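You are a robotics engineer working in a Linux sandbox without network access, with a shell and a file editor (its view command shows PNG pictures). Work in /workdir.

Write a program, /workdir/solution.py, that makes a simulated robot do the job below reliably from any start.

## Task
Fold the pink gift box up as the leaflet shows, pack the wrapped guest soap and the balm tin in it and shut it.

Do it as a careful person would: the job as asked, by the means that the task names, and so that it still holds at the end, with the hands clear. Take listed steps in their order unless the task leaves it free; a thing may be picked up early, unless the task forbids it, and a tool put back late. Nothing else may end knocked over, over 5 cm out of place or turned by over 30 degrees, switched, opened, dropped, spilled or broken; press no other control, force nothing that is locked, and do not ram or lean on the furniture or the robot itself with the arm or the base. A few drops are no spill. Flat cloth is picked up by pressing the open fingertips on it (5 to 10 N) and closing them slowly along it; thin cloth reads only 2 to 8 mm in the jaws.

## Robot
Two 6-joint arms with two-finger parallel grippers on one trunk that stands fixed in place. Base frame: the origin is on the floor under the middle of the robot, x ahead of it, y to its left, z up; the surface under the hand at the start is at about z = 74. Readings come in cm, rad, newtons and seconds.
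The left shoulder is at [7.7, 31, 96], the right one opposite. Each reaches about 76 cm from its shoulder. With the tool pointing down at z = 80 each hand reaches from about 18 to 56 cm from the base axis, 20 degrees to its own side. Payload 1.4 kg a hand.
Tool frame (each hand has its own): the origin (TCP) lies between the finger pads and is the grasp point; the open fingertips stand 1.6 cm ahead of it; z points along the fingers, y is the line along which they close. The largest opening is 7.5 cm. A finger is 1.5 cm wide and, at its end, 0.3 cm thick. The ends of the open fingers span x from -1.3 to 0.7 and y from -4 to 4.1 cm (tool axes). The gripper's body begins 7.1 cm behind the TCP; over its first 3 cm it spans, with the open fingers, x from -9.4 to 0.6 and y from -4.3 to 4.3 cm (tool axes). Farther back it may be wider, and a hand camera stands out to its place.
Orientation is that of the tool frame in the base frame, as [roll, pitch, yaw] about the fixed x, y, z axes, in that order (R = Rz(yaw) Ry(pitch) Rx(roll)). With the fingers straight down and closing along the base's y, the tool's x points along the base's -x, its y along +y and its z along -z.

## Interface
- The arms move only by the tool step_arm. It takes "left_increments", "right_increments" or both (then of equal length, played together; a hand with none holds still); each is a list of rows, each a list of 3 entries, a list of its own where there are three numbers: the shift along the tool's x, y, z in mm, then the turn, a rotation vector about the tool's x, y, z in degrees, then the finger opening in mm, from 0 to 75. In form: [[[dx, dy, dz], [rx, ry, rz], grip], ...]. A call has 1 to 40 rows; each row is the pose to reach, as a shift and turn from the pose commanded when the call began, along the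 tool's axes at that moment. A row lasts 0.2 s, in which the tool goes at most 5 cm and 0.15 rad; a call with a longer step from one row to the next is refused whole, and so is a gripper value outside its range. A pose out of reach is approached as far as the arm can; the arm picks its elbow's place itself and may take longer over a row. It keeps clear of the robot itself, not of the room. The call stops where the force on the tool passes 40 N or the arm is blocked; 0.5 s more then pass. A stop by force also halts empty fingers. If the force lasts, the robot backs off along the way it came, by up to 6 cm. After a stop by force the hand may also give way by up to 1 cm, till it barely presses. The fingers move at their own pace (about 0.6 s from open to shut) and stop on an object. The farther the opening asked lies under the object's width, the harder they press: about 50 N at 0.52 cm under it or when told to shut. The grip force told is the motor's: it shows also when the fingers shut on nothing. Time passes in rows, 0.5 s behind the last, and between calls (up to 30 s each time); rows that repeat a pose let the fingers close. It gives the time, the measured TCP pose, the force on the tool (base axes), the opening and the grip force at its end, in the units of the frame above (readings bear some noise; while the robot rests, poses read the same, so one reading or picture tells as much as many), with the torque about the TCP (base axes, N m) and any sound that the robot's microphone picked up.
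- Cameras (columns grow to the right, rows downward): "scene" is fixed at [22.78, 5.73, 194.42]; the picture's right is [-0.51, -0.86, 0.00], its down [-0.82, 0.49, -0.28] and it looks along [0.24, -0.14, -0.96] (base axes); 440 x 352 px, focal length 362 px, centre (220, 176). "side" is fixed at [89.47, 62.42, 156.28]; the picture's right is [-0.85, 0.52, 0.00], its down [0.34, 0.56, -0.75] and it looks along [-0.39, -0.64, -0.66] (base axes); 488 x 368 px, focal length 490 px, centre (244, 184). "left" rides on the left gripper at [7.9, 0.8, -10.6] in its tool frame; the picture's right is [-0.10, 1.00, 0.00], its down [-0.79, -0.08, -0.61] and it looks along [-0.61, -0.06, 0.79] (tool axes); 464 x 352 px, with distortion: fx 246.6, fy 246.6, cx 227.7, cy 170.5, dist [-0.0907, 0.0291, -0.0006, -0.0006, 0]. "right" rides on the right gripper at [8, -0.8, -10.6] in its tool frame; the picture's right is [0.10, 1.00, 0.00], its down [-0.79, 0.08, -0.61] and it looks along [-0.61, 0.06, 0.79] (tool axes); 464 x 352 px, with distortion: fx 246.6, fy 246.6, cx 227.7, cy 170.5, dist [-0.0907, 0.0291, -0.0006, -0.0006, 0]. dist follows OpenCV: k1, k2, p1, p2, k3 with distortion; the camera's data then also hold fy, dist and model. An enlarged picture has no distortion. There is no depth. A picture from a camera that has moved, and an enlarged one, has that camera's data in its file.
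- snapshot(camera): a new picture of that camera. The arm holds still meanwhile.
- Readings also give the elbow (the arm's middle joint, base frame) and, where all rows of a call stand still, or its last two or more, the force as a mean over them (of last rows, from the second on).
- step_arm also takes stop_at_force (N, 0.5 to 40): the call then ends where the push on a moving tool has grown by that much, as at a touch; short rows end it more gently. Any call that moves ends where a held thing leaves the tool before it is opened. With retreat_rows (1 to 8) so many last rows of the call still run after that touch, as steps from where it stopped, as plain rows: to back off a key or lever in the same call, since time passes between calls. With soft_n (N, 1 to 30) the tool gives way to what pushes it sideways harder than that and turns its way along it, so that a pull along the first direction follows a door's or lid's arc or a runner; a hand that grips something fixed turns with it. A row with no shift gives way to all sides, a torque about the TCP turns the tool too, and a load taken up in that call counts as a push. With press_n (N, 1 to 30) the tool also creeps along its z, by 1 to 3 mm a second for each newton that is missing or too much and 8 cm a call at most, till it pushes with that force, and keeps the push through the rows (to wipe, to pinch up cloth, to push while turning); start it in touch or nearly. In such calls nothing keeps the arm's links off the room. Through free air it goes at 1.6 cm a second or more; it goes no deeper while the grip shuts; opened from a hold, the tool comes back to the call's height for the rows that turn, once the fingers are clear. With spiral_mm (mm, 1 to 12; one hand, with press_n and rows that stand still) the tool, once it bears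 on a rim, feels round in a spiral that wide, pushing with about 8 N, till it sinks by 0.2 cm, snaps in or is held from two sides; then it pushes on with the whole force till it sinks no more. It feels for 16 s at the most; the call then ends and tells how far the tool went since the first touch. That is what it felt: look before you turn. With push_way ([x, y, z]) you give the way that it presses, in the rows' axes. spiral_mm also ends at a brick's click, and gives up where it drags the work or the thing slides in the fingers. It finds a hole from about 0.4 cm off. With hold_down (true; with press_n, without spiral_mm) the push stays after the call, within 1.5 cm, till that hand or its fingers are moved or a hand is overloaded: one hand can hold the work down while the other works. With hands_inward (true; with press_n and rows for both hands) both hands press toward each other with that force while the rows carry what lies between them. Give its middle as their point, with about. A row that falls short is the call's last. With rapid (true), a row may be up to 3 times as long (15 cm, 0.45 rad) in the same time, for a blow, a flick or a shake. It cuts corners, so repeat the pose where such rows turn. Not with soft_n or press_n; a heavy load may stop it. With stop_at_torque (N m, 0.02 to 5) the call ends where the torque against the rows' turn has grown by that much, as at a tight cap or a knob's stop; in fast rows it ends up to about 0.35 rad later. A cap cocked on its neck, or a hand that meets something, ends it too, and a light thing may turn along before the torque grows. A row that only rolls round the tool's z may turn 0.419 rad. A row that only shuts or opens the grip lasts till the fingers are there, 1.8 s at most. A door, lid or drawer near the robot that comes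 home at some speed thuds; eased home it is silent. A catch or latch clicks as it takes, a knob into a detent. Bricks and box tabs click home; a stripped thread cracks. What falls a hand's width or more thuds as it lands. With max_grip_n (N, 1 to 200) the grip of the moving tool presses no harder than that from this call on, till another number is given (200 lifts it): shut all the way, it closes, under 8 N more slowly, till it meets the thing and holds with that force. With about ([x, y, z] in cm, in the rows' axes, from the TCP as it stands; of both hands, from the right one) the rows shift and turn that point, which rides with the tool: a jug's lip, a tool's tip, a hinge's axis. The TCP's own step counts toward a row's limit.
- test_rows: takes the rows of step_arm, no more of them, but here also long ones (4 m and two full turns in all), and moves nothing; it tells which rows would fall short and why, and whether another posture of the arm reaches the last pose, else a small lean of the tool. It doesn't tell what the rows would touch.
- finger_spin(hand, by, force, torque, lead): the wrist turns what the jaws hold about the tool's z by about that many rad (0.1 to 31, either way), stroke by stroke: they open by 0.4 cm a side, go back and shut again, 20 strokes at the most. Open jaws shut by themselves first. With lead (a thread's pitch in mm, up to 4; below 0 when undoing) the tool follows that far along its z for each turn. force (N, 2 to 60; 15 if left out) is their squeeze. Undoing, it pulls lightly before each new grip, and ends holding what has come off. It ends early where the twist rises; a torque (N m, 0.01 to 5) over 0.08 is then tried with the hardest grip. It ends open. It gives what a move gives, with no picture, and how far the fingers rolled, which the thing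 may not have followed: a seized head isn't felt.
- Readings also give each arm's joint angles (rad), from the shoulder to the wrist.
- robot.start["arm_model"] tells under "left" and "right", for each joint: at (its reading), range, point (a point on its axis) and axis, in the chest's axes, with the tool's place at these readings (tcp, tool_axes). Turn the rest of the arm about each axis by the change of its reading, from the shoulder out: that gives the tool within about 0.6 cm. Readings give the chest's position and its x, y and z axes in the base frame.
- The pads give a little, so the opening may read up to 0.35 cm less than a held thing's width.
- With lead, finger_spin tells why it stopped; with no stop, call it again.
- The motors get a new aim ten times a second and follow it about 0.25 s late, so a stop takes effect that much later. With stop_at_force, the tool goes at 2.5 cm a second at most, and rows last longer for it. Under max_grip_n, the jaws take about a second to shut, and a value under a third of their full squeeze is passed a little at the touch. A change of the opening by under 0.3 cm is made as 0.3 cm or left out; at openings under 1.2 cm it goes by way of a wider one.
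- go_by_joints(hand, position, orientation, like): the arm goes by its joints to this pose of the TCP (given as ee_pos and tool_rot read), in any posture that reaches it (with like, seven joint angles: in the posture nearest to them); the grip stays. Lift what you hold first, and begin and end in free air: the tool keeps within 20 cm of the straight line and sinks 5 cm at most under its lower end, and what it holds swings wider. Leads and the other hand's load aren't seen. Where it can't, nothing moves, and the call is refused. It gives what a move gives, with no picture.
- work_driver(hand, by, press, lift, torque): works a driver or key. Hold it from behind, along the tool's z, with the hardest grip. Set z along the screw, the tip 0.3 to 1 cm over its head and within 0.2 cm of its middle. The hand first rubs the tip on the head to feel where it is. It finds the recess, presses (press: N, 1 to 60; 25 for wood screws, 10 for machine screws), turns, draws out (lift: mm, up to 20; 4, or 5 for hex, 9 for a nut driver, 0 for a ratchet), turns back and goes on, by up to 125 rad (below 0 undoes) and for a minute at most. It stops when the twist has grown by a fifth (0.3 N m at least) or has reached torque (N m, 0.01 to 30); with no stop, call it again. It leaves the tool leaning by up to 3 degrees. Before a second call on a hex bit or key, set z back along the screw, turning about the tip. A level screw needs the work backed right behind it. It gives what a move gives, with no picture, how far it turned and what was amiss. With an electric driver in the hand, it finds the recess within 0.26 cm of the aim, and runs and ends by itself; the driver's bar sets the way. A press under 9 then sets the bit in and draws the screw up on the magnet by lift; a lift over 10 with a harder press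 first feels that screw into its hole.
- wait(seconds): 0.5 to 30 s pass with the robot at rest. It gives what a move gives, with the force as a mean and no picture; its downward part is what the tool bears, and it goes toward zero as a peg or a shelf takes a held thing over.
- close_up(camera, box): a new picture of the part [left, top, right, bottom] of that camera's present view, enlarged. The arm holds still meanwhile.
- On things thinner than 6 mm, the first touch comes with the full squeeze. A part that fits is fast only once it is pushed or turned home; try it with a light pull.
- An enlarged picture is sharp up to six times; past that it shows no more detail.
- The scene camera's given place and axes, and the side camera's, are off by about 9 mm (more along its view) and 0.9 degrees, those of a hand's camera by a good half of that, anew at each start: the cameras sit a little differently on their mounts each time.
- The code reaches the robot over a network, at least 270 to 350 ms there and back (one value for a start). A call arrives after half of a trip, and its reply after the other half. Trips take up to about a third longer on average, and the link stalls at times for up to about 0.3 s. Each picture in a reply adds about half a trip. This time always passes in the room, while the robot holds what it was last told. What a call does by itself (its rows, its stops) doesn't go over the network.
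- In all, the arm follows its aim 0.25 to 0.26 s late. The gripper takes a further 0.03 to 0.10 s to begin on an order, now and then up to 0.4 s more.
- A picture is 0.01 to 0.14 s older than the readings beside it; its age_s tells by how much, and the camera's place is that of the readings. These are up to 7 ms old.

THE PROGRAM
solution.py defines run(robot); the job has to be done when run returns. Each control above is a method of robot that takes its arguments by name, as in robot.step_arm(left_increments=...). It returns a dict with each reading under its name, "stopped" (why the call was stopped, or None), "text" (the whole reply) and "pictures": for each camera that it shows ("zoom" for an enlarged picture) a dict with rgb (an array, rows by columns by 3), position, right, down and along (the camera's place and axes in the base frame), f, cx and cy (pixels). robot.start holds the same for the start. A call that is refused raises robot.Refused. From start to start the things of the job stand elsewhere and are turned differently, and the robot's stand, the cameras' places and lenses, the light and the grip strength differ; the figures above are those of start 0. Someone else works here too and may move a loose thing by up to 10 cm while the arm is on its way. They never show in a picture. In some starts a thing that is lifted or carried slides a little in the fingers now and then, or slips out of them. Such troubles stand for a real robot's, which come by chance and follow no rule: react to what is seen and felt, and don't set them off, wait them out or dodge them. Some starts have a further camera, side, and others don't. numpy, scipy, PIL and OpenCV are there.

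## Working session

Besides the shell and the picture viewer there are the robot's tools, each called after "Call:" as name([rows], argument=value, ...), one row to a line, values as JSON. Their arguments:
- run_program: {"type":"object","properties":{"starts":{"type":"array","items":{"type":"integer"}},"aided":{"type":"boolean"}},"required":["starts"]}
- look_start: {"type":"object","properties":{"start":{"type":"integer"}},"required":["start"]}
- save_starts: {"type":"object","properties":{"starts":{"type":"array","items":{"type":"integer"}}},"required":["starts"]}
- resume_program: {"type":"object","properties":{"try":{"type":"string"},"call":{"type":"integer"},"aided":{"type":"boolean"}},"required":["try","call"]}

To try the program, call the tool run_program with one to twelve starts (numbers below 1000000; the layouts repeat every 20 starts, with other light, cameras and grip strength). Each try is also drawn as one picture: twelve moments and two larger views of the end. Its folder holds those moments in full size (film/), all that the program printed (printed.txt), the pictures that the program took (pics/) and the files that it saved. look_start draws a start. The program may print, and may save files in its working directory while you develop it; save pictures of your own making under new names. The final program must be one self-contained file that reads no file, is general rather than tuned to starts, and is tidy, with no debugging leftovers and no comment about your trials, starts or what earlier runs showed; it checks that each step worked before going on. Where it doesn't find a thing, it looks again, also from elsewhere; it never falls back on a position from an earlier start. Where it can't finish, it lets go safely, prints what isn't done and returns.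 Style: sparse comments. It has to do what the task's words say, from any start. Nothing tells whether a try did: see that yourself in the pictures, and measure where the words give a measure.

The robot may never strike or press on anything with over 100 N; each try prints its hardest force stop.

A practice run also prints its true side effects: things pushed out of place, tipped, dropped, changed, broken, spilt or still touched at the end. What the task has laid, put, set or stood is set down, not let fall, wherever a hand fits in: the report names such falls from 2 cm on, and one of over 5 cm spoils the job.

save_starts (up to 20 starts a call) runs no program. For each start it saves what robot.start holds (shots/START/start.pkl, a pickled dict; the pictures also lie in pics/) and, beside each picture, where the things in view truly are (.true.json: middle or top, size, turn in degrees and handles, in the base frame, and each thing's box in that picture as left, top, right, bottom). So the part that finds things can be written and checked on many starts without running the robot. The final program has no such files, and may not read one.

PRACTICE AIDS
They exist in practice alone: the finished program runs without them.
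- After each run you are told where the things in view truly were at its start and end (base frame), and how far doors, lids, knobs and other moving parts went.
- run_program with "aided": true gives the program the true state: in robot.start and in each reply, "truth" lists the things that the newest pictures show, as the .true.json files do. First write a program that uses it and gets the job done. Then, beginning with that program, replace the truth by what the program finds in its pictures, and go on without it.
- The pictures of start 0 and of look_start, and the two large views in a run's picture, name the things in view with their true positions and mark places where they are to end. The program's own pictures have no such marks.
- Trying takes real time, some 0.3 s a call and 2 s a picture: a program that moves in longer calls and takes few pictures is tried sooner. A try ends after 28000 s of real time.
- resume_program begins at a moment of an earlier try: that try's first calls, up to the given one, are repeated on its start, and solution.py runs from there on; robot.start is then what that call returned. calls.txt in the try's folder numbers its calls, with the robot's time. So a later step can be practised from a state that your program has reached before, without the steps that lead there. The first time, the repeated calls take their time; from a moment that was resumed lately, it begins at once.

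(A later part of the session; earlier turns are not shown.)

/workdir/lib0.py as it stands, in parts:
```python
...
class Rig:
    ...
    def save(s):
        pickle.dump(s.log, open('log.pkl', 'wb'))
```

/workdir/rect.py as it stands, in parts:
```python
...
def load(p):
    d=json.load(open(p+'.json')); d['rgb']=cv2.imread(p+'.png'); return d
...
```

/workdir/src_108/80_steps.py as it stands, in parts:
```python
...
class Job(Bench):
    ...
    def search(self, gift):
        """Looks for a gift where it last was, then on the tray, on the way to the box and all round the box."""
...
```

```bash
cd /workdir; cat src/30_vision* src/50_rig*
```

```text
# ---------------------------------------------------------------- pictures

def sample(image, px):
    px = np.float32(px)
    return cv2.remap(image, px[..., 0], px[..., 1], cv2.INTER_LINEAR, borderMode=cv2.BORDER_REPLICATE)


def camera_pose(picture):
    R = np.array([picture['right'], picture['down'], picture['along']]).T
    return pose(Rotation.from_matrix(R).as_matrix(), picture['position'])


def unclipped(rgb):
    """The picture with overexposed card made red again, and the pixels too bright to tell card from table."""
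    rgb = np.float32(rgb)
    R, G, B = cv2.split(cv2.GaussianBlur(rgb, (0, 0), 0.8) + 0.1)
    cast = np.median(np.r_[(B / G)[(R > 1.25 * G) & (R < 2 * G) & (B > 0.85 * G) & (R > 80)], 1])
    pale = (R > 250) & (G > 185) & (B > np.minimum((cast - 0.04) * G, 249))
    if min(np.mean(pale & (G < 210)), np.mean(pale & (G > 210) & (G < 242))) < 0.004:
        return rgb, np.zeros_like(pale)
    rgb[pale, 0] = np.minimum(1.4 * G, 255 + 4 * (252 - G).clip(0))[pale]
    return rgb, (R > 250) & (G > 241)


class View:
    """A picture with its camera's pose T, its pinkness and the parts that the robot hides."""

    def __init__(self, picture, T):
        self.rgb, self.T = picture['rgb'], T
        self.h, self.w = self.rgb.shape[:2]
        self.f, self.dist = picture['f'], picture.get('dist')
        self.centre = np.array([picture['cx'], picture['cy']]) - 0.5
        self.mended, self.glare = unclipped(self.rgb)
        R, G, B = cv2.split(cv2.GaussianBlur(self.mended, (0, 0), 0.8) + 8)
        gate = np.clip((np.log(B / G) + 0.3) / 0.15, 0, 1) * np.clip((0.95 - np.log(R / G)) / 0.2, 0, 1)
        self.pink = np.maximum(R + B - 2 * G, 0) * gate
        self.card = (np.log(R / G) > 0.2) & (gate > 0.5) & (R > B) & (self.pink > 15)
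        self.hidden = np.zeros((self.h, self.w), np.uint8)

    def depth(self, points):
        return (points - self.T[:3, 3]) @ self.T[:3, 2]

    def project(self, points, T=None):
        T = self.T if T is None else T
        Q = (points - T[:3, 3]) @ T[:3, :3]
        x, y = (Q[..., i] / np.maximum(Q[..., 2], 0.5) for i in (0, 1))
        if self.dist is not None:
            k1, k2, p1, p2 = self.dist[:4]
            r2 = np.minimum(x * x + y * y, 2.5)
            k = 1 + k1 * r2 + k2 * r2 * r2
            x, y = (x * k + 2 * p1 * x * y + p2 * (r2 + 2 * x * x),
                    y * k + 2 * p2 * x * y + p1 * (r2 + 2 * y * y))
        return np.stack([x, y], -1) * self.f + self.centre

    def shows(self, points, border=3):
        px = self.project(points)
        ok = (self.depth(points) > 3) & (px > border).all(-1) & (px < np.array([self.w, self.h]) - border - 1).all(-1)
        ok[ok] = self.hidden[px[ok][:, 1].astype(int), px[ok][:, 0].astype(int)] == 0
        return ok

    def on_plane(self, px, z):
        xy = (np.asarray(px, float).reshape(-1, 2) - self.centre) / self.f
        if self.dist is not None:
            xy = cv2.undistortPoints(xy[:, None], np.eye(3), np.array(self.dist))[:, 0]
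        rays = np.c_[xy, np.ones(len(xy))] @ self.T[:3, :3].T
        return self.T[:3, 3] + rays * ((z - self.T[2, 3]) / rays[:, 2])[:, None]

    def hide(self, hulls, grow=4):
        for points in hulls:
            points = points[self.depth(points) > 1.5]
            if len(points) > 2:
                hull = cv2.convexHull(np.clip(self.project(points), -5000, 5000).astype(np.int32))
                cv2.fillConvexPoly(self.hidden, hull, 1)
                cv2.polylines(self.hidden, [hull], True, 1, 2 * grow)


class TableMap:
    """A grid over the table; rows run along x and columns along y."""

    def __init__(self, cell, z=TABLE):
        self.cell, self.origin = cell, np.array([-15.0, -85.0])
        X, Y = np.meshgrid(np.arange(-15, 100, cell), np.arange(-85, 70, cell), indexing='ij')
        self.points = np.stack([X, Y, np.full_like(X, z)], -1)

    def pixels(self, points):
        return ((np.asarray(points)[..., :2] - self.origin) / self.cell)[..., ::-1]

    def draw(self, view, image):
        return sample(image, view.project(self.points))


def find_blank(view, near=None):
    """The place of the flat blank that fits the card seen best, and how much of it shows as card."""
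    grid = TableMap(0.6, TABLE + CARD)
    seen = view.shows(grid.points)
    evidence = (grid.draw(view, np.float32(2 * view.card + 0.9 * view.glare)) - 1) * seen
    allowed = np.ones_like(seen) if near is None else norm(grid.points[..., :2] - (near['x'], near['y']), axis=-1) < 8
    best = (-np.inf, None)
    for yaw in np.arange(-180, 180, 3) if near is None else near['yaw'] + np.arange(-10, 11, 2):
        shape = np.zeros((105, 105), np.float32)
        for corners in panel_corners({'x': 0, 'y': 0, 'yaw': yaw}):
            cv2.fillPoly(shape, [np.int32(np.round(corners[:, 1::-1] / grid.cell + 52))], 1)
        score = np.where(allowed, cv2.filter2D(evidence, -1, shape, borderType=cv2.BORDER_CONSTANT), -np.inf)
        at = np.unravel_index(np.argmax(score), score.shape)
        if score[at] / shape.sum() > best[0]:
            best = (score[at] / shape.sum(), {'x': grid.points[at][0], 'y': grid.points[at][1], 'yaw': float(yaw)})
    return best[1], best[0]


def ray_hits(frames, eye, points):
    """The part of the way from the eye to each point at which each panel is met."""
    hits = np.full((len(frames), len(points)), np.inf)
    for i, (T, (normals, limits)) in enumerate(zip(frames, BOUNDS)):
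        e, d = (eye - T[:3, 3]) @ T[:3, :3], (points - eye) @ T[:3, :3]
        t = (np.sign(e[2]) * CARD / 2 - e[2]) / np.where(abs(d[:, 2]) < 1e-9, 1e-9, d[:, 2])
        inside = ((e[:2] + t[:, None] * d[:, :2]) @ normals.T < limits + 0.03).all(1) & (t > 0)
        hits[i, inside] = t[inside]
    return hits


class Rim:
    """The card's edges that a view should show, matched to the edges found up to reach pixels off."""

    def __init__(self, view, state, reach):
        self.view = view
        frames, eye = panel_frames(state), view.T[:3, 3]
        facing = np.sign(np.einsum('ij,ij->i', eye - frames[:, :3, 3], frames[:, :3, 2]))
        local = np.c_[RIM_UV, facing[RIM_PANEL] * CARD / 2]
        P = place_points(frames, RIM_PANEL, local)
        out = np.einsum('nij,nj->ni', frames[RIM_PANEL, :3, :2], RIM_OUT)
        px = view.project(P)
        along = view.project(P + 0.05 * np.cross(frames[RIM_PANEL, :3, 2], out)) - px
        normal = np.c_[along[:, 1], -along[:, 0]] / (norm(along, axis=1)[:, None] + 1e-9)
        breadth = np.sum(normal * (view.project(P + 0.05 * out) - px), 1) * 20
        normal *= np.sign(breadth)[:, None]
        ok = view.shows(P) & (abs(breadth) * view.depth(P) > 0.15 * view.f)
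        distance = norm(P - eye, axis=1)
        ok[ok] = ~view.glare[tuple(np.int32(np.clip(px - reach * normal, 0, (view.w - 1, view.h - 1)))[ok].T[::-1])]
        hits = ray_hits(frames, eye, P - 0.1 * out)
        hits[RIM_PANEL, np.arange(len(P))] = np.inf
        ok &= (hits.min(0) - 1) * distance > -0.25
        hits = ray_hits(frames, eye, P + 0.4 * out)
        hits[0, (RIM_PANEL == 0) & (abs(RIM_UV) < (5, 8.5)).all(1)] = np.inf
        ok &= (hits.min(0) - 1) * distance > 0.8
        self.panel, self.local, self.px, self.normal = RIM_PANEL[ok], local[ok], px[ok], normal[ok]
        self.seen, self.weight = self.px, np.zeros(0)
        if ok.any():
            self.match(reach)

    def match(self, reach):
        steps = np.arange(-reach - 2, reach + 3)
        px = self.px[:, None] + steps[None, :, None] * self.normal[:, None]
        m, hidden = sample(self.view.pink, px), sample(self.view.hidden, px) > 0
        drop = m[:, 1:-3] - m[:, 3:-1] + 0.5 * (m[:, :-4] - m[:, 4:])
        drop /= 1.5 * np.maximum(m[:, :-4], m[:, 1:-3]) + 20
        drop[hidden[:, 4:] | hidden[:, :-4]] = 0
        steps = steps[2:-2]
        k = np.clip(np.argmax(drop * (1 - 0.4 * (steps / reach) ** 2), 1), 1, len(steps) - 2)
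        a, b, c = (drop[np.arange(len(k)), k + j] for j in (-1, 0, 1))
        offset = steps[k] + np.clip(0.5 * (a - c) / np.minimum(a - 2 * b + c, -1e-6), -1, 1)
        self.seen = self.px + offset[:, None] * self.normal
        self.weight = np.clip((b - 0.1) / 0.25, 0, 1)

    def error(self, frames, T=None):
        px = self.view.project(place_points(frames, self.panel, self.local), T)
        return np.sum((px - self.seen) * self.normal, 1)


def robust_fit(error, weight, x, sigma, scale, rounds=2):
    """Fits x, held toward zero by sigma; returns x and its information matrix."""
    for _ in range(rounds):
        e = error(x)
        J = np.stack([(error(x + 1e-3 * s * d) - e) / (1e-3 * s) for s, d in zip(sigma, np.eye(len(x)))], 1)
        step = np.zeros(len(x))
        for _ in range(4):
            w = weight / (1 + ((e + J @ step) / scale) ** 2) ** 2 / (2 * scale) ** 2
            H = J.T @ (J * w[:, None]) + np.diag(sigma ** -2.0)
            step = -np.linalg.solve(H, J.T @ (w * e) + x / sigma ** 2)
        x = x + step
    return x, H


def locate_camera(view, state):
    """Moves the view's camera till the box fits; returns the pose's information matrix, or None."""
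    start, frames, x = view.T, panel_frames(state), np.zeros(6)
    for reach in (24, 14, 8, 4, 3):
        rim = Rim(view, state, reach)
        if len(rim.weight) < 80:
            return None
        x, H = robust_fit(lambda x: rim.error(frames, start @ nudge(x)), rim.weight, x,
                          np.repeat([1.5, 0.05], 3), reach / 3)
        view.T = start @ nudge(x)
    return H if np.mean((rim.weight > 0.3) & (abs(rim.error(frames)) < 2)) > 0.65 else None


def fingertip_ray(picture):
    """Where the one dark finger in an enlarged picture ends, on the camera's unit plane."""
    f, level = picture['f'], cv2.GaussianBlur(picture['rgb'].max(2), (0, 0), 1.0)
    quarter = len(level) // 4
    dark = level < 0.6 * np.percentile(level[-quarter:], 5) + 0.4 * np.median(level[:quarter])
    n, labels, stats, _ = cv2.connectedComponentsWithStats(
        cv2.morphologyEx(np.uint8(dark), cv2.MORPH_OPEN, np.ones((5, 5))))
    if n < 2:
        return None
    rows, cols = np.nonzero(labels == 1 + np.argmax(stats[1:, 4]))
    end = rows < rows.min() + 0.01 * f
    return np.array([cols[end].mean() + 0.5 - picture['cx'], rows[end].mean() - 0.006 * f + 0.5 - picture['cy']]) / f


def disc(radius):
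    return cv2.getStructuringElement(cv2.MORPH_ELLIPSE, (2 * radius + 1, 2 * radius + 1))


def filled_hull(mask):
    return cv2.fillConvexPoly(np.zeros(mask.shape, np.uint8), cv2.convexHull(cv2.findNonZero(np.uint8(mask))), 1)


def filled_oblong(mask):
    corners = cv2.boxPoints(cv2.minAreaRect(cv2.findNonZero(np.uint8(mask))))
    return cv2.fillConvexPoly(np.zeros(mask.shape, np.uint8), np.int32(corners + 0.5), 1)


def blobs(mask, least):
    n, labels, stats, _ = cv2.connectedComponentsWithStats(np.uint8(mask))
    return [labels == i for i in np.argsort(-stats[:, 4]) if i and stats[i, 4] >= least]


def shades(rgb):
    """Brightness, redness and blueness, as logarithms."""
    R, G, B = cv2.split(np.log(np.float32(rgb) + 8))
    return np.stack([G, R - G, B - G], -1)


TOP, LOW, TALL, CLOTH = range(4)


class Table:
    """The table top and what stands on it besides the box. The tray and cloth lie low; anything pale may be tall."""

    def __init__(self, views, blank):
        self.grid = grid = TableMap(0.5)
        seen, colour = np.zeros(grid.points.shape[:2], bool), np.zeros(grid.points.shape, np.float32)
        for view in views:
            shown = view.shows(grid.points)
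            colour[shown] = shades(grid.draw(view, cv2.GaussianBlur(view.rgb, (0, 0), 0.7)))[shown]
            seen |= shown
        card = np.zeros(seen.shape, np.uint8)
        for corners in panel_corners(blank):
            cv2.fillPoly(card, [np.int32(np.round(grid.pixels(corners)))], 1)
        card, ring = (cv2.dilate(card, disc(radius)) > 0 for radius in (3, 24))
        seen &= ~card
        ring &= seen
        self.white = np.median(colour[ring & (colour[..., 0] >= np.median(colour[ring, 0]))], 0)
        light, red, blue = np.moveaxis(colour - self.white, -1, 0)
        rough = cv2.morphologyEx(light, cv2.MORPH_GRADIENT, disc(1))
        bare = seen & (light > -1) & (abs(red) < 0.06 - 0.06 * light) & (abs(blue) < 0.08 - 0.2 * light) & (rough < 0.15)
        bare |= seen & (colour[..., 0] > np.log(256)) & (abs(blue) < 0.25) & (rough < 0.15)
        bare = cv2.morphologyEx(np.uint8(bare), cv2.MORPH_OPEN, disc(3)) > 0
        bare = np.any([blob for blob in blobs(bare, 100) if (blob & ring).any() and np.median(light[blob]) > -0.5], 0)
        top = filled_hull(bare | (norm(grid.points - box_axes(blank)[:3, 3], axis=-1) < 11))
        things = cv2.morphologyEx(np.uint8(seen & ~bare) & cv2.erode(top, disc(3)), cv2.MORPH_OPEN, disc(3))
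        wood = cv2.morphologyEx(np.uint8((red > 0.1) & (blue < -0.15 + 0.1 * light)) & things, cv2.MORPH_OPEN, disc(1))
        cloth = cv2.morphologyEx(np.uint8(red > 0.45) & things, cv2.MORPH_OPEN, disc(3))
        low, tall, cloths = np.zeros((3, *top.shape), np.uint8)
        trays = blobs(cv2.morphologyEx(wood & (1 - cv2.dilate(cloth, disc(4))), cv2.MORPH_CLOSE, disc(3)), 150)
        self.trays = [grid.points[filled_hull(blob) > 0].mean(0) for blob in trays]
        for blob in blobs(cloth, 500):
            cloths |= filled_oblong(blob)
        for blob in trays + blobs(cloth, 500):
            low |= filled_oblong(blob)
        for blob in blobs(cv2.morphologyEx(things & (1 - cv2.dilate(low, disc(4))), cv2.MORPH_OPEN, disc(3)), 120):
            if grid.points[blob][:, 0].mean() > blank['x'] + 20:
                tall |= cv2.dilate(filled_hull(blob), disc(1))
        self.maps = [grid.cell * (cv2.distanceTransform(1 - mask, cv2.DIST_L2, 5) - cv2.distanceTransform(mask, cv2.DIST_L2, 5))
                     for mask in (top, low, tall, cloths)]

    def outside(self, which, points):
        """How far points lie outside the table top, the low things, the tall ones or the cloth."""
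        col, row = np.moveaxis(np.int32(np.clip(self.grid.pixels(points) + 0.5, 0, 1e4)), -1, 0)
        field = self.maps[which]
        return field[row.clip(0, field.shape[0] - 1), col.clip(0, field.shape[1] - 1)]

    def covers(self, view):
        """The pixels of a view that look at the things on the table."""
        px = cuboid(range(2, view.h, 4), range(2, view.w, 4), (0,))[:, 1::-1]
        points = view.on_plane(px, TABLE + 1)
        near = np.minimum(self.outside(LOW, points), self.outside(TALL, points)) < 1.5
        return cv2.resize(np.uint8(near).reshape(-1, len(range(2, view.w, 4))), (view.w, view.h)) > 0

    def gap(self, points, slack=0.0):
        """The room between points and the things on the table; the low ones count as smaller by the slack."""
        height, beside = points[..., 2] - TABLE, self.outside(LOW, points) + slack
        low = np.where(height < 2.4, beside, np.hypot(np.maximum(beside, 0), height - 2.4))
        return np.minimum(low, 0.93 * self.outside(TALL, points) + 0.37 * height)


# ---------------------------------------------------------------- moving, looking and calibrating

def hand_points(width):
    parts = hand_hulls(width)
    return np.concatenate([np.unique((p[:, None] + p[None]).reshape(-1, 3) / 2, axis=0) for p in parts])


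HAND = hand_points(7.5)


def beam_gap(poses):
    """The room between hands at these poses and the beam or what stands on it."""
    points = np.einsum('...ij,nj->...ni', poses[..., :3, :3], HAND) + poses[..., None, :3, 3]
    points[..., 1] = abs(points[..., 1])
    return np.min([norm(np.maximum(0, np.maximum(block.min(0) - points, points - block.max(0))), axis=-1).min(-1)
                   for block in (BEAM, SHOULDER, MAST)], 0)


def row_count(A, B, pace, turn):
    way = twist(inv(A) @ B)
    return max(norm(way[:3]) / pace, np.degrees(norm(way[3:])) / turn)


def lowest(T):
    return apply(T, HAND)[:, 2].min() - TABLE


class Rig:
    """Moves the arms and takes pictures, allowing for the errors of arms and cameras."""

    def __init__(self, robot):
        self.robot = robot
        self.left, self.right = self.arms = Arm(robot.start, 'left'), Arm(robot.start, 'right')
        scene = robot.start['pictures']['scene']
        self.scene_picture, self.scene_pose = scene, camera_pose(scene)
        self.heard = self.stopped = ''

    def other(self, arm):
        return self.right if arm is self.left else self.left

    def play(self, rows, free=False, **options):
        """Runs a row of steps with each arm; False if the motion was cut short."""
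        orders = {arm: [(arm.aim, arm.step.grip)] for arm in rows}
        for i in range(max(len(steps) for steps in rows.values())):
            steps = {arm: r[min(i, len(r) - 1)] for arm, r in rows.items()}
            ends = {arm: (orders[arm][-1][0], arm.order(step)) for arm, step in steps.items()}
            count = int(max(row_count(*e, 4.7, 8.2) for e in ends.values())) + 1
            for arm, step in steps.items():
                orders[arm] += [(blend(*ends[arm], (n + 1) / count), step.grip) for n in range(count)]
                arm.step = step
        for first in range(1, len(orders[arm]), 40):
            arguments = dict(options)
            for arm, all_rows in orders.items():
                part = all_rows[first:first + 40]
                ways = [(twist(inv(arm.aim) @ T), grip) for T, grip in part]
                arguments[arm.name + '_increments'] = [
                    [(10 * w[:3]).tolist(), np.degrees(w[3:]).tolist(), float(np.clip(10 * grip, 0, 75))]
                    for w, grip in ways]
                arm.aim = part[-1][0]
            reply = self.robot.step_arm(**arguments)
            self.heard, self.stopped = self.heard + reply['text'], reply['stopped'] or ''
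            for arm in self.arms:
                arm.note(reply)
            if reply['stopped'] or 'out of reach' in reply['text']:
                for arm in orders:
                    arm.forget_aim()
                return False
        for arm in orders if free else ():
            arm.aim = blend(arm.aim, arm.read, 0.6)
        return True

    def move(self, paths, pace=2.0, turn=6.0, hold=1, **options):
        """Takes each hand through its steps on straight lines, in time with the other hand."""
        rows = {arm: [arm.step] for arm in paths}
        for i in range(max(len(path) for path in paths.values())):
            legs = {}
            for arm, path in paths.items():
                a, b = rows[arm][-1], path[min(i, len(path) - 1)]
                legs[arm] = a, Step(b.pose, a.grip if b.grip is None else b.grip, b.force, b.torque)
            count = int(max(max(row_count(a.pose, b.pose, pace, turn), norm(a.force - b.force) / 2.5)
                            for a, b in legs.values())) + 1
            for arm, (a, b) in legs.items():
                rows[arm] += [a.toward(b, (n + 1) / count) for n in range(count)]
        return self.play({arm: r[1:] + r[-1:] * hold for arm, r in rows.items()}, **options)

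    def route(self, arm, goal, clear):
        """Poses that lead through the air to the goal, with the hand that high over the table on the way."""
        def raised(T, height):
            best = T
            for rise in np.arange(1, height - lowest(T) + 1):
                for back in range(12):
                    inward = (arm.shoulder - T[:3, 3]) * (1, 1, 0)
                    higher = shift(*(inward / norm(inward) * back + (0, 0, rise))) @ T
                    if arm.joints(higher)[1] > 0.02:
                        best = higher
                        break
            return best

        start = arm.step.pose
        for height in np.arange(clear, 36, 3):
            a, b = raised(start, height), raised(goal, height)
            qa, qb = arm.joints(a)[0], arm.joints(b)[0]
            across = [arm.chain(qa + t * (qb - qa))[0] @ TIP for t in np.linspace(0, 1, 9)[1:-1]]
            ends = min(beam_gap(start), beam_gap(goal), 2.5)
            if beam_gap(np.array(across)).min() >= ends and min(map(lowest, across)) > clear - 2:
                break
        return [a, *across, b, goal]

    def travel(self, goals, clear=10.0):
        """Brings each hand to its step by way of the given height."""
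        for _ in range(2):
            rows = {}
            for arm, goal in goals.items():
                poses = [arm.step.pose, *self.route(arm, goal.pose, clear)]
                time = np.cumsum([0] + [row_count(A, B, 3.8, 7) + 1e-6 for A, B in zip(poses, poses[1:])])
                marks = np.interp(np.linspace(0, time[-1], int(time[-1]) + 2)[1:-1], time, np.arange(len(time)))
                rows[arm] = [Step(blend(poses[int(m)], poses[int(m) + 1], m % 1), goal.grip if m > 1 else arm.step.grip)
                             for m in marks] + [goal] * 3
            if self.play(rows, free=True):
                return
        raise Trouble('an arm could not get where it was sent')

    def look(self, arm):
        view = View(self.robot.snapshot(camera=arm.name)['pictures'][arm.name], arm.camera())
        view.hide(arm.hulls(own_view=True) + self.other(arm).hulls() + [BEAM])
        return view

    def look_down(self, centre=None, size=50.0):
        """A view from the scene camera, enlarged to that size around a point."""
        if centre is None:
            picture = self.robot.snapshot(camera='scene')['pictures']['scene']
        else:
            whole = View(self.scene_picture, self.scene_pose)
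            frame = np.array([whole.w, whole.h])
            half = frame / 2 * min(1, whole.f * size / whole.depth(centre) / whole.h)
            middle = np.clip(whole.project(np.asarray(centre)), half, frame - half)
            picture = self.robot.close_up(camera='scene', box=[*map(float, middle - half), *map(float, middle + half)])
            picture = picture['pictures']['zoom']
        view = View(picture, self.scene_pose)
        view.hide(self.left.hulls() + self.right.hulls() + [BEAM], 2)
        return view

    def rest_pose(self, arm):
        return Step(pose(rz(20 * arm.side) @ ry(-20) @ DOWN, (33, 48 * arm.side, TABLE + 20)), 7.5)

    def rest(self, *arms, clear=10.0):
        self.travel({arm: self.rest_pose(arm) for arm in arms or self.arms}, clear)


class Calibration:
    """Learns the errors of both arms and all cameras from pictures of the flat blank and of the fingertips."""

    def __init__(self, rig):
        self.rig, self.sights, self.tips = rig, [], []
        self.scene_start = camera_pose(rig.scene_picture)

    def run(self):
        """Returns the blank's place, or None if the blank was not seen well or did not stay there."""
        rig = self.rig
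        self.blank, score = find_blank(rig.look_down())
        centre = apply(box_axes(self.blank), (4, 0, 0))
        if score < 0.4 or not self.sight(None, rig.look_down(centre, 56)):
            return None
        for arm in rig.right, rig.left:
            good = 0
            for goal in self.viewpoints(arm, centre):
                rig.travel({arm: Step(goal, 7.5)}, 7)
                if self.sight(arm, rig.look(arm)):
                    good += 1
                    if good < 3 and self.has_moved(centre):
                        good = 0
                        break
                    if good == 1:
                        self.see_fingers(arm, goal)
                    if good < 3:
                        self.solve()
            rig.rest(arm)
            if good < 4 or self.has_moved(centre):
                return None
        return self.solve()

    def has_moved(self, centre):
        state = Tracker([self.rig.look_down(centre, 70)], self.blank, self.blank, []).run()
        return (abs(place_of(state) - place_of(self.blank)) > (0.9, 0.9, 3)).any()

    def viewpoints(self, arm, centre):
        goals, k = [], -arm.side
        for yaw, tilt, lean, distance in ((10, 10, 0, 32), (0, 0, 20, 27), (0, 40, 10, 25), (45, 15, -10, 25),
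                                          (90, 5, 10, 27), (90, 30, 15, 28), (60, 35, 20, 27)):
            R = rx(k * tilt) @ ry(-lean) @ rz(k * yaw) @ DOWN
            eye = pose(R) @ inv(TIP) @ arm.mount
            T = pose(R, centre - eye[:3, 3] - distance * eye[:3, 2])
            T = shift(z=max(0, 6 - lowest(T))) @ T
            moves = cuboid(range(-16, 17, 2), range(-24, 25, 2), range(0, 13, 3))
            poses = np.array([shift(*m) @ T for m in moves[np.argsort(norm(moves, axis=1))]])
            poses = poses[arm.joints(poses)[1] > 0.12]
            goals += [P for P in poses[:200] if beam_gap(P) > 3.5][:1]
        return goals

    def sight(self, arm, view):
        start, guesses = view.T, [find_blank(view, self.blank)[0], self.blank]
        for seen in guesses[::-1] if sum(a is arm for a, *_ in self.sights) >= 2 else guesses:
            view.T = start
            H = locate_camera(view, seen)
            if H is not None:
                scatter = inv(H) / 4 + np.diag([0.03] * 3 + [0.001] * 3) ** 2
                posture = (arm.q, arm.loads(arm.q)) if arm else None
                self.sights.append((arm, posture, inv(view.T) @ box_axes(seen), np.linalg.cholesky(inv(scatter)).T))
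                return True
        return False

    def see_fingers(self, arm, goal):
        for grip, box, k in (7.5, [110, 110, 200, 190], -1), (7.5, [255, 110, 345, 190], 1), (0, [185, 110, 275, 190], 0):
            if grip != arm.step.grip:
                self.rig.move({arm: [Step(goal, grip)]}, hold=4)
            ray = fingertip_ray(self.rig.robot.close_up(camera=arm.name, box=box)['pictures']['zoom'])
            if ray is not None:
                self.tips.append((arm, (0.6, k * (arm.width / 2 + 0.13), 1.4), ray))

    def solve(self):
        """Fits all errors at once; returns the blank's place."""
        arms, blank = self.rig.arms, self.blank
        scatter = np.r_[ERROR_SPREAD, ERROR_SPREAD, [1.0] * 3, [0.016] * 3, 10, 10, 10]

        def unpack(x):
            x = x * scatter
            return (dict(zip(arms, x[:42].reshape(2, 21) + USUAL_ERROR)), self.scene_start @ nudge(x[42:48]),
                    {key: blank[key] + d for key, d in zip(('x', 'y', 'yaw'), x[48:])})

        def misfit(x):
            errors, scene, state = unpack(x)
            to_box, parts = inv(box_axes(state)), [x]
            for arm, posture, box_seen, weight in self.sights:
                eye = scene
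                if arm:
                    eye = arm.true_tool(posture[0], errors[arm], posture[1]) @ arm.mount @ nudge(errors[arm][15:])
                parts.append(weight @ twist(box_seen @ to_box @ eye))
            for arm, tip, ray in self.tips:
                p = apply(inv(arm.mount @ nudge(errors[arm][15:])), tip)
                parts.append((p[:2] / p[2] - ray) / 0.002)
            return np.concatenate(parts)

        fit = least_squares(misfit, np.zeros(len(scatter)), method='lm', max_nfev=4 * len(scatter))
        errors, self.rig.scene_pose, self.blank = unpack(fit.x)
        for arm in arms:
            arm.error = errors[arm]
        return self.blank
```

```bash
cd /workdir; cat src/90_run*; cat env.py; python - <<'E'
from PIL import Image
import glob
fs=['000_scene','003_scene','000_side','013_scene']
ims=[Image.open(f'runs/109_start232/pics/{f}.png').convert('RGB') for f in fs]
W=Image.new('RGB',(1400,1120))
for i,m in enumerate(ims):
    W.paste(m.resize((700,560),Image.LANCZOS),((i%2)*700,(i//2)*560))
W.save('v/a.png')
E
```

```text
def survey(rig):
    """Calibrates the robot and maps the table; returns the blank's place and the map."""
    first = rig.look_down()
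    for _ in range(4):
        rig.rest()
        blank = Calibration(rig).run()
        if blank:
            first.T = rig.scene_pose
            return blank, Table([first, rig.look_down()], blank)
        first = rig.look_down()
    raise Trouble('the flat box was not found')


def run(robot):
    rig, job = Rig(robot), None
    try:
        job = Job(rig, *survey(rig))
        job.run()
        print('The box is folded, packed and shut.')
    except (*FAULTS, robot.Refused) as trouble:
        print('Not done: %s.' % trouble, 'Still to do: %s.' % (job.remaining() if job else 'everything'))
    if job:
        job.withdraw()
import glob,pickle,json,time,re,os,sys
for f in sorted(glob.glob('/workdir/src/[1-9]*.py')): exec(open(f).read())
exec(open('/workdir/dbg.py').read()); exec(open('/workdir/dev.py').read())
S0=pickle.load(open('/workdir/shots/0/start.pkl','rb'))
```

View /workdir/v/a.png

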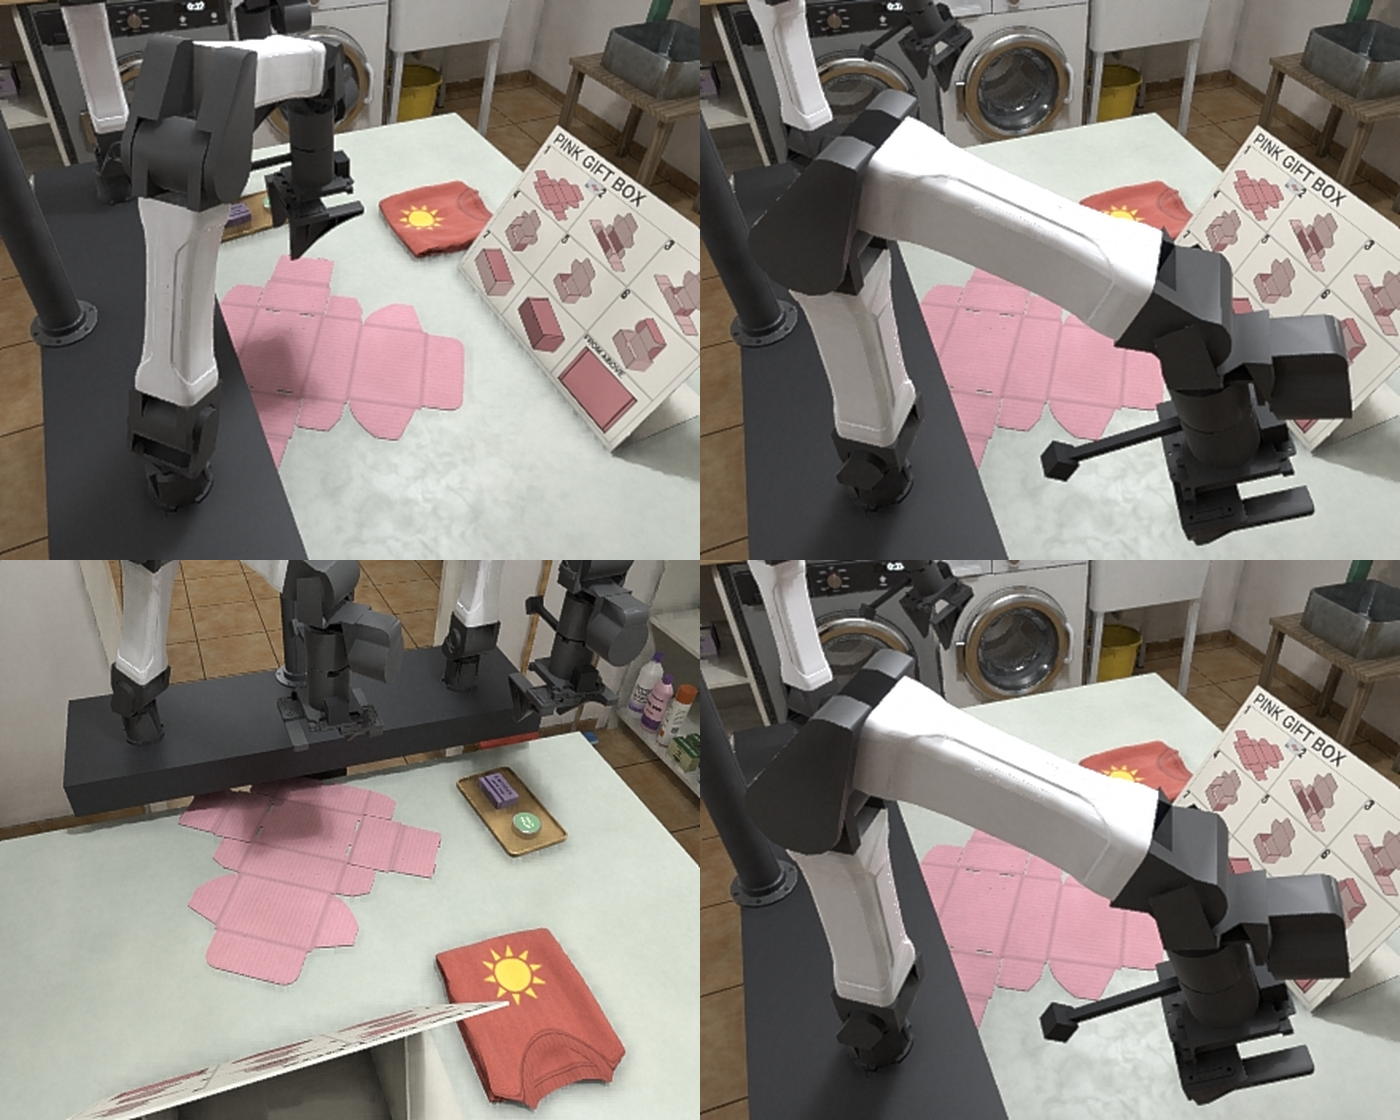

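```bash
cd /workdir; python - <<'E'
import json,glob,re,numpy as np
rows={}
for f in glob.glob('runs/*/pics/000_scene.json')+glob.glob('shots/*/pics/000_scene.json')+glob.glob('shots/*/pics/*scene.json'):
    s=re.search(r'(?:start|shots/)(\d+)',f).group(1)
    if 'runs' in f and int(re.search(r'runs/(\d+)',f).group(1))>0:
        pass
    d=json.load(open(f))
    rows[int(s)]=d
print(list(rows.values())[0].keys())
for s in sorted(rows):
    d=rows[s]; print(s,s%20,np.round(d['position'],0),np.round(d['along'],2),round(d['f']))
E
ls shots; grep -n "look_down\|rest(\|rest_pose\|scene_p" src/*.py | grep -v "^src/50"
```

```text
dict_keys(['position', 'right', 'down', 'along', 'f', 'cx', 'cy', 'age_s'])
0 0 [ 23.   6. 194.] [ 0.24 -0.14 -0.96] 362
1 1 [ 23.  21. 186.] [ 0.15 -0.28 -0.95] 337
2 2 [ 36.   7. 184.] [-0.03 -0.15 -0.99] 379
3 3 [ 36.  27. 188.] [ 0.07 -0.32 -0.95] 385
4 4 [ 29.  11. 185.] [ 0.08 -0.26 -0.96] 332
5 5 [ 23.  24. 187.] [ 0.11 -0.35 -0.93] 356
6 6 [ 13.  28. 187.] [ 0.34 -0.34 -0.88] 416
7 7 [ 13.  26. 178.] [ 0.27 -0.34 -0.9 ] 414
8 8 [ 12.   3. 179.] [ 0.23 -0.   -0.97] 374
9 9 [ 11. -37. 183.] [ 0.26  0.23 -0.94] 336
10 10 [ 15.  25. 185.] [ 0.22 -0.28 -0.94] 358
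11 11 [ 18.  12. 186.] [ 0.23 -0.08 -0.97] 300
12 12 [ 12.  28. 178.] [ 0.13 -0.29 -0.95] 316
13 13 [  4.  -5. 188.] [ 0.39 -0.01 -0.92] 390
14 14 [  8. -15. 177.] [ 0.32  0.13 -0.94] 382
15 15 [ 57.  -9. 182.] [-0.26 -0.01 -0.97] 383
16 16 [ 30.  11. 182.] [ 0.19 -0.15 -0.97] 383
17 17 [  5.  -6. 214.] [ 0.2  -0.02 -0.98] 484
18 18 [  8.  -7. 178.] [ 0.27 -0.   -0.96] 373
19 19 [ 12.  18. 215.] [ 0.25 -0.13 -0.96] 484
20 0 [ 13.   6. 192.] [ 0.31 -0.06 -0.95] 409
21 1 [ 24.  24. 189.] [ 0.13 -0.3  -0.94] 356
22 2 [  9.   6. 181.] [ 0.28 -0.09 -0.95] 362
23 3 [ 35.  18. 187.] [ 0.07 -0.25 -0.97] 348
24 4 [ 27.   8. 193.] [ 0.1  -0.18 -0.98] 294
25 5 [ 19.  30. 189.] [ 0.12 -0.34 -0.93] 331
26 6 [ 23.  21. 188.] [ 0.25 -0.3  -0.92] 375
27 7 [ 13.  -2. 188.] [ 0.19 -0.02 -0.98] 402
28 8 [  3.   4. 176.] [ 0.34 -0.01 -0.94] 392
29 9 [ 14.  18. 181.] [ 0.2  -0.34 -0.92] 339
30 10 [  7.  -8. 185.] [ 0.26  0.05 -0.96] 445
31 11 [  7.   1. 183.] [ 0.33 -0.01 -0.94] 396
32 12 [ 31.  43. 225.] [-0.02 -0.29 -0.96] 484
33 13 [  7. -19. 189.] [ 0.33  0.07 -0.94] 354
34 14 [ 20.   6. 181.] [ 0.22 -0.07 -0.97] 388
35 15 [ 11.  14. 187.] [ 0.26 -0.19 -0.95] 355
36 16 [ 62.  25. 178.] [-0.23 -0.21 -0.95] 335
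37 17 [ 12.  15. 183.] [ 0.21 -0.18 -0.96] 309
38 18 [ 24.  -8. 181.] [ 0.06  0.01 -1.  ] 330
39 19 [ 30.  22. 186.] [ 0.06 -0.24 -0.97] 297
59 19 [ 23.  28. 215.] [ 0.1  -0.24 -0.97] 392
79 19 [ 30.  21. 186.] [ 0.06 -0.23 -0.97] 297
99 19 [ 18.  24. 178.] [ 0.23 -0.26 -0.94] 301
119 19 [ 18.  20. 184.] [ 0.25 -0.19 -0.95] 337
139 19 [ 21.  35. 185.] [ 0.14 -0.37 -0.92] 344
200 0 [  4.  10. 188.] [ 0.41 -0.16 -0.9 ] 440
201 1 [ 41.  15. 189.] [-0.   -0.2  -0.98] 391
203 3 [ 34.  12. 190.] [ 0.09 -0.19 -0.98] 337
214 14 [ 12.  23. 176.] [ 0.36 -0.26 -0.9 ] 424
217 17 [ 43.  -9. 187.] [-0.15  0.03 -0.99] 346
219 19 [ 18.  16. 221.] [ 0.2  -0.11 -0.97] 484
222 2 [ -7.  14. 212.] [ 0.33 -0.15 -0.93] 484
224 4 [ 11.   4. 191.] [ 0.28 -0.   -0.96] 359
225 5 [ 17.  25. 186.] [ 0.16 -0.36 -0.92] 354
226 6 [ 16.  13. 190.] [ 0.33 -0.05 -0.94] 398
227 7 [  0. -12. 175.] [ 0.34  0.11 -0.94] 390
228 8 [ 18. -11. 180.] [ 0.2   0.11 -0.97] 392
229 9 [  7.   9. 182.] [ 0.27 -0.18 -0.95] 315
230 10 [  8.  -2. 180.] [ 0.27  0.02 -0.96] 410
231 11 [ 54.   6. 224.] [-0.04 -0.07 -1.  ] 484
232 12 [  9. -69. 149.] [ 0.28  0.69 -0.67] 378
233 13 [ -2. -11. 224.] [ 0.33  0.02 -0.95] 484
237 17 [ 11.   4. 178.] [ 0.14 -0.18 -0.97] 271
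0
1
10
11
119
12
13
139
14
15
16
17
18
19
2
20
21
23
24
25
26
27
28
3
30
31
32
35
36
37
39
4
5
59
6
7
79
8
9
99
src/70_job.py:66:    def rest(self, *arms):
src/70_job.py:68:            goal = self.rig.rest_pose(arm)
src/70_job.py:75:            self.rest(self.rig.other(arm))
src/70_job.py:81:        return self.rig.look_down(centre, margin + 1.8 * norm(points - centre, axis=1).max())
src/70_job.py:117:        self.go(arm, watch_step(arm, points, self.state, self.in_the_way(arm), self.rig.scene_pose[:3, 3], heading, slope))
src/70_job.py:205:        self.rest(self.rig.other(arm))
src/80_steps.py:86:                return self.rest(*self.rig.arms)
src/80_steps.py:152:        self.rest(self.rig.other(task.worker))
src/80_steps.py:165:        self.rest(arm)
src/80_steps.py:276:            if self.spot(gift, [self.rig.look_down(centre, 44), self.rig.look(self.left)], centre, 8 if inside else 18):
src/80_steps.py:278:            self.rest(self.right)
src/80_steps.py:316:        self.rest(self.rig.other(arm))
src/90_run.py:3:    first = rig.look_down()
src/90_run.py:5:        rig.rest()
src/90_run.py:8:            first.T = rig.scene_pose
src/90_run.py:9:            return blank, Table([first, rig.look_down()], blank)
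src/90_run.py:10:        first = rig.look_down()
```

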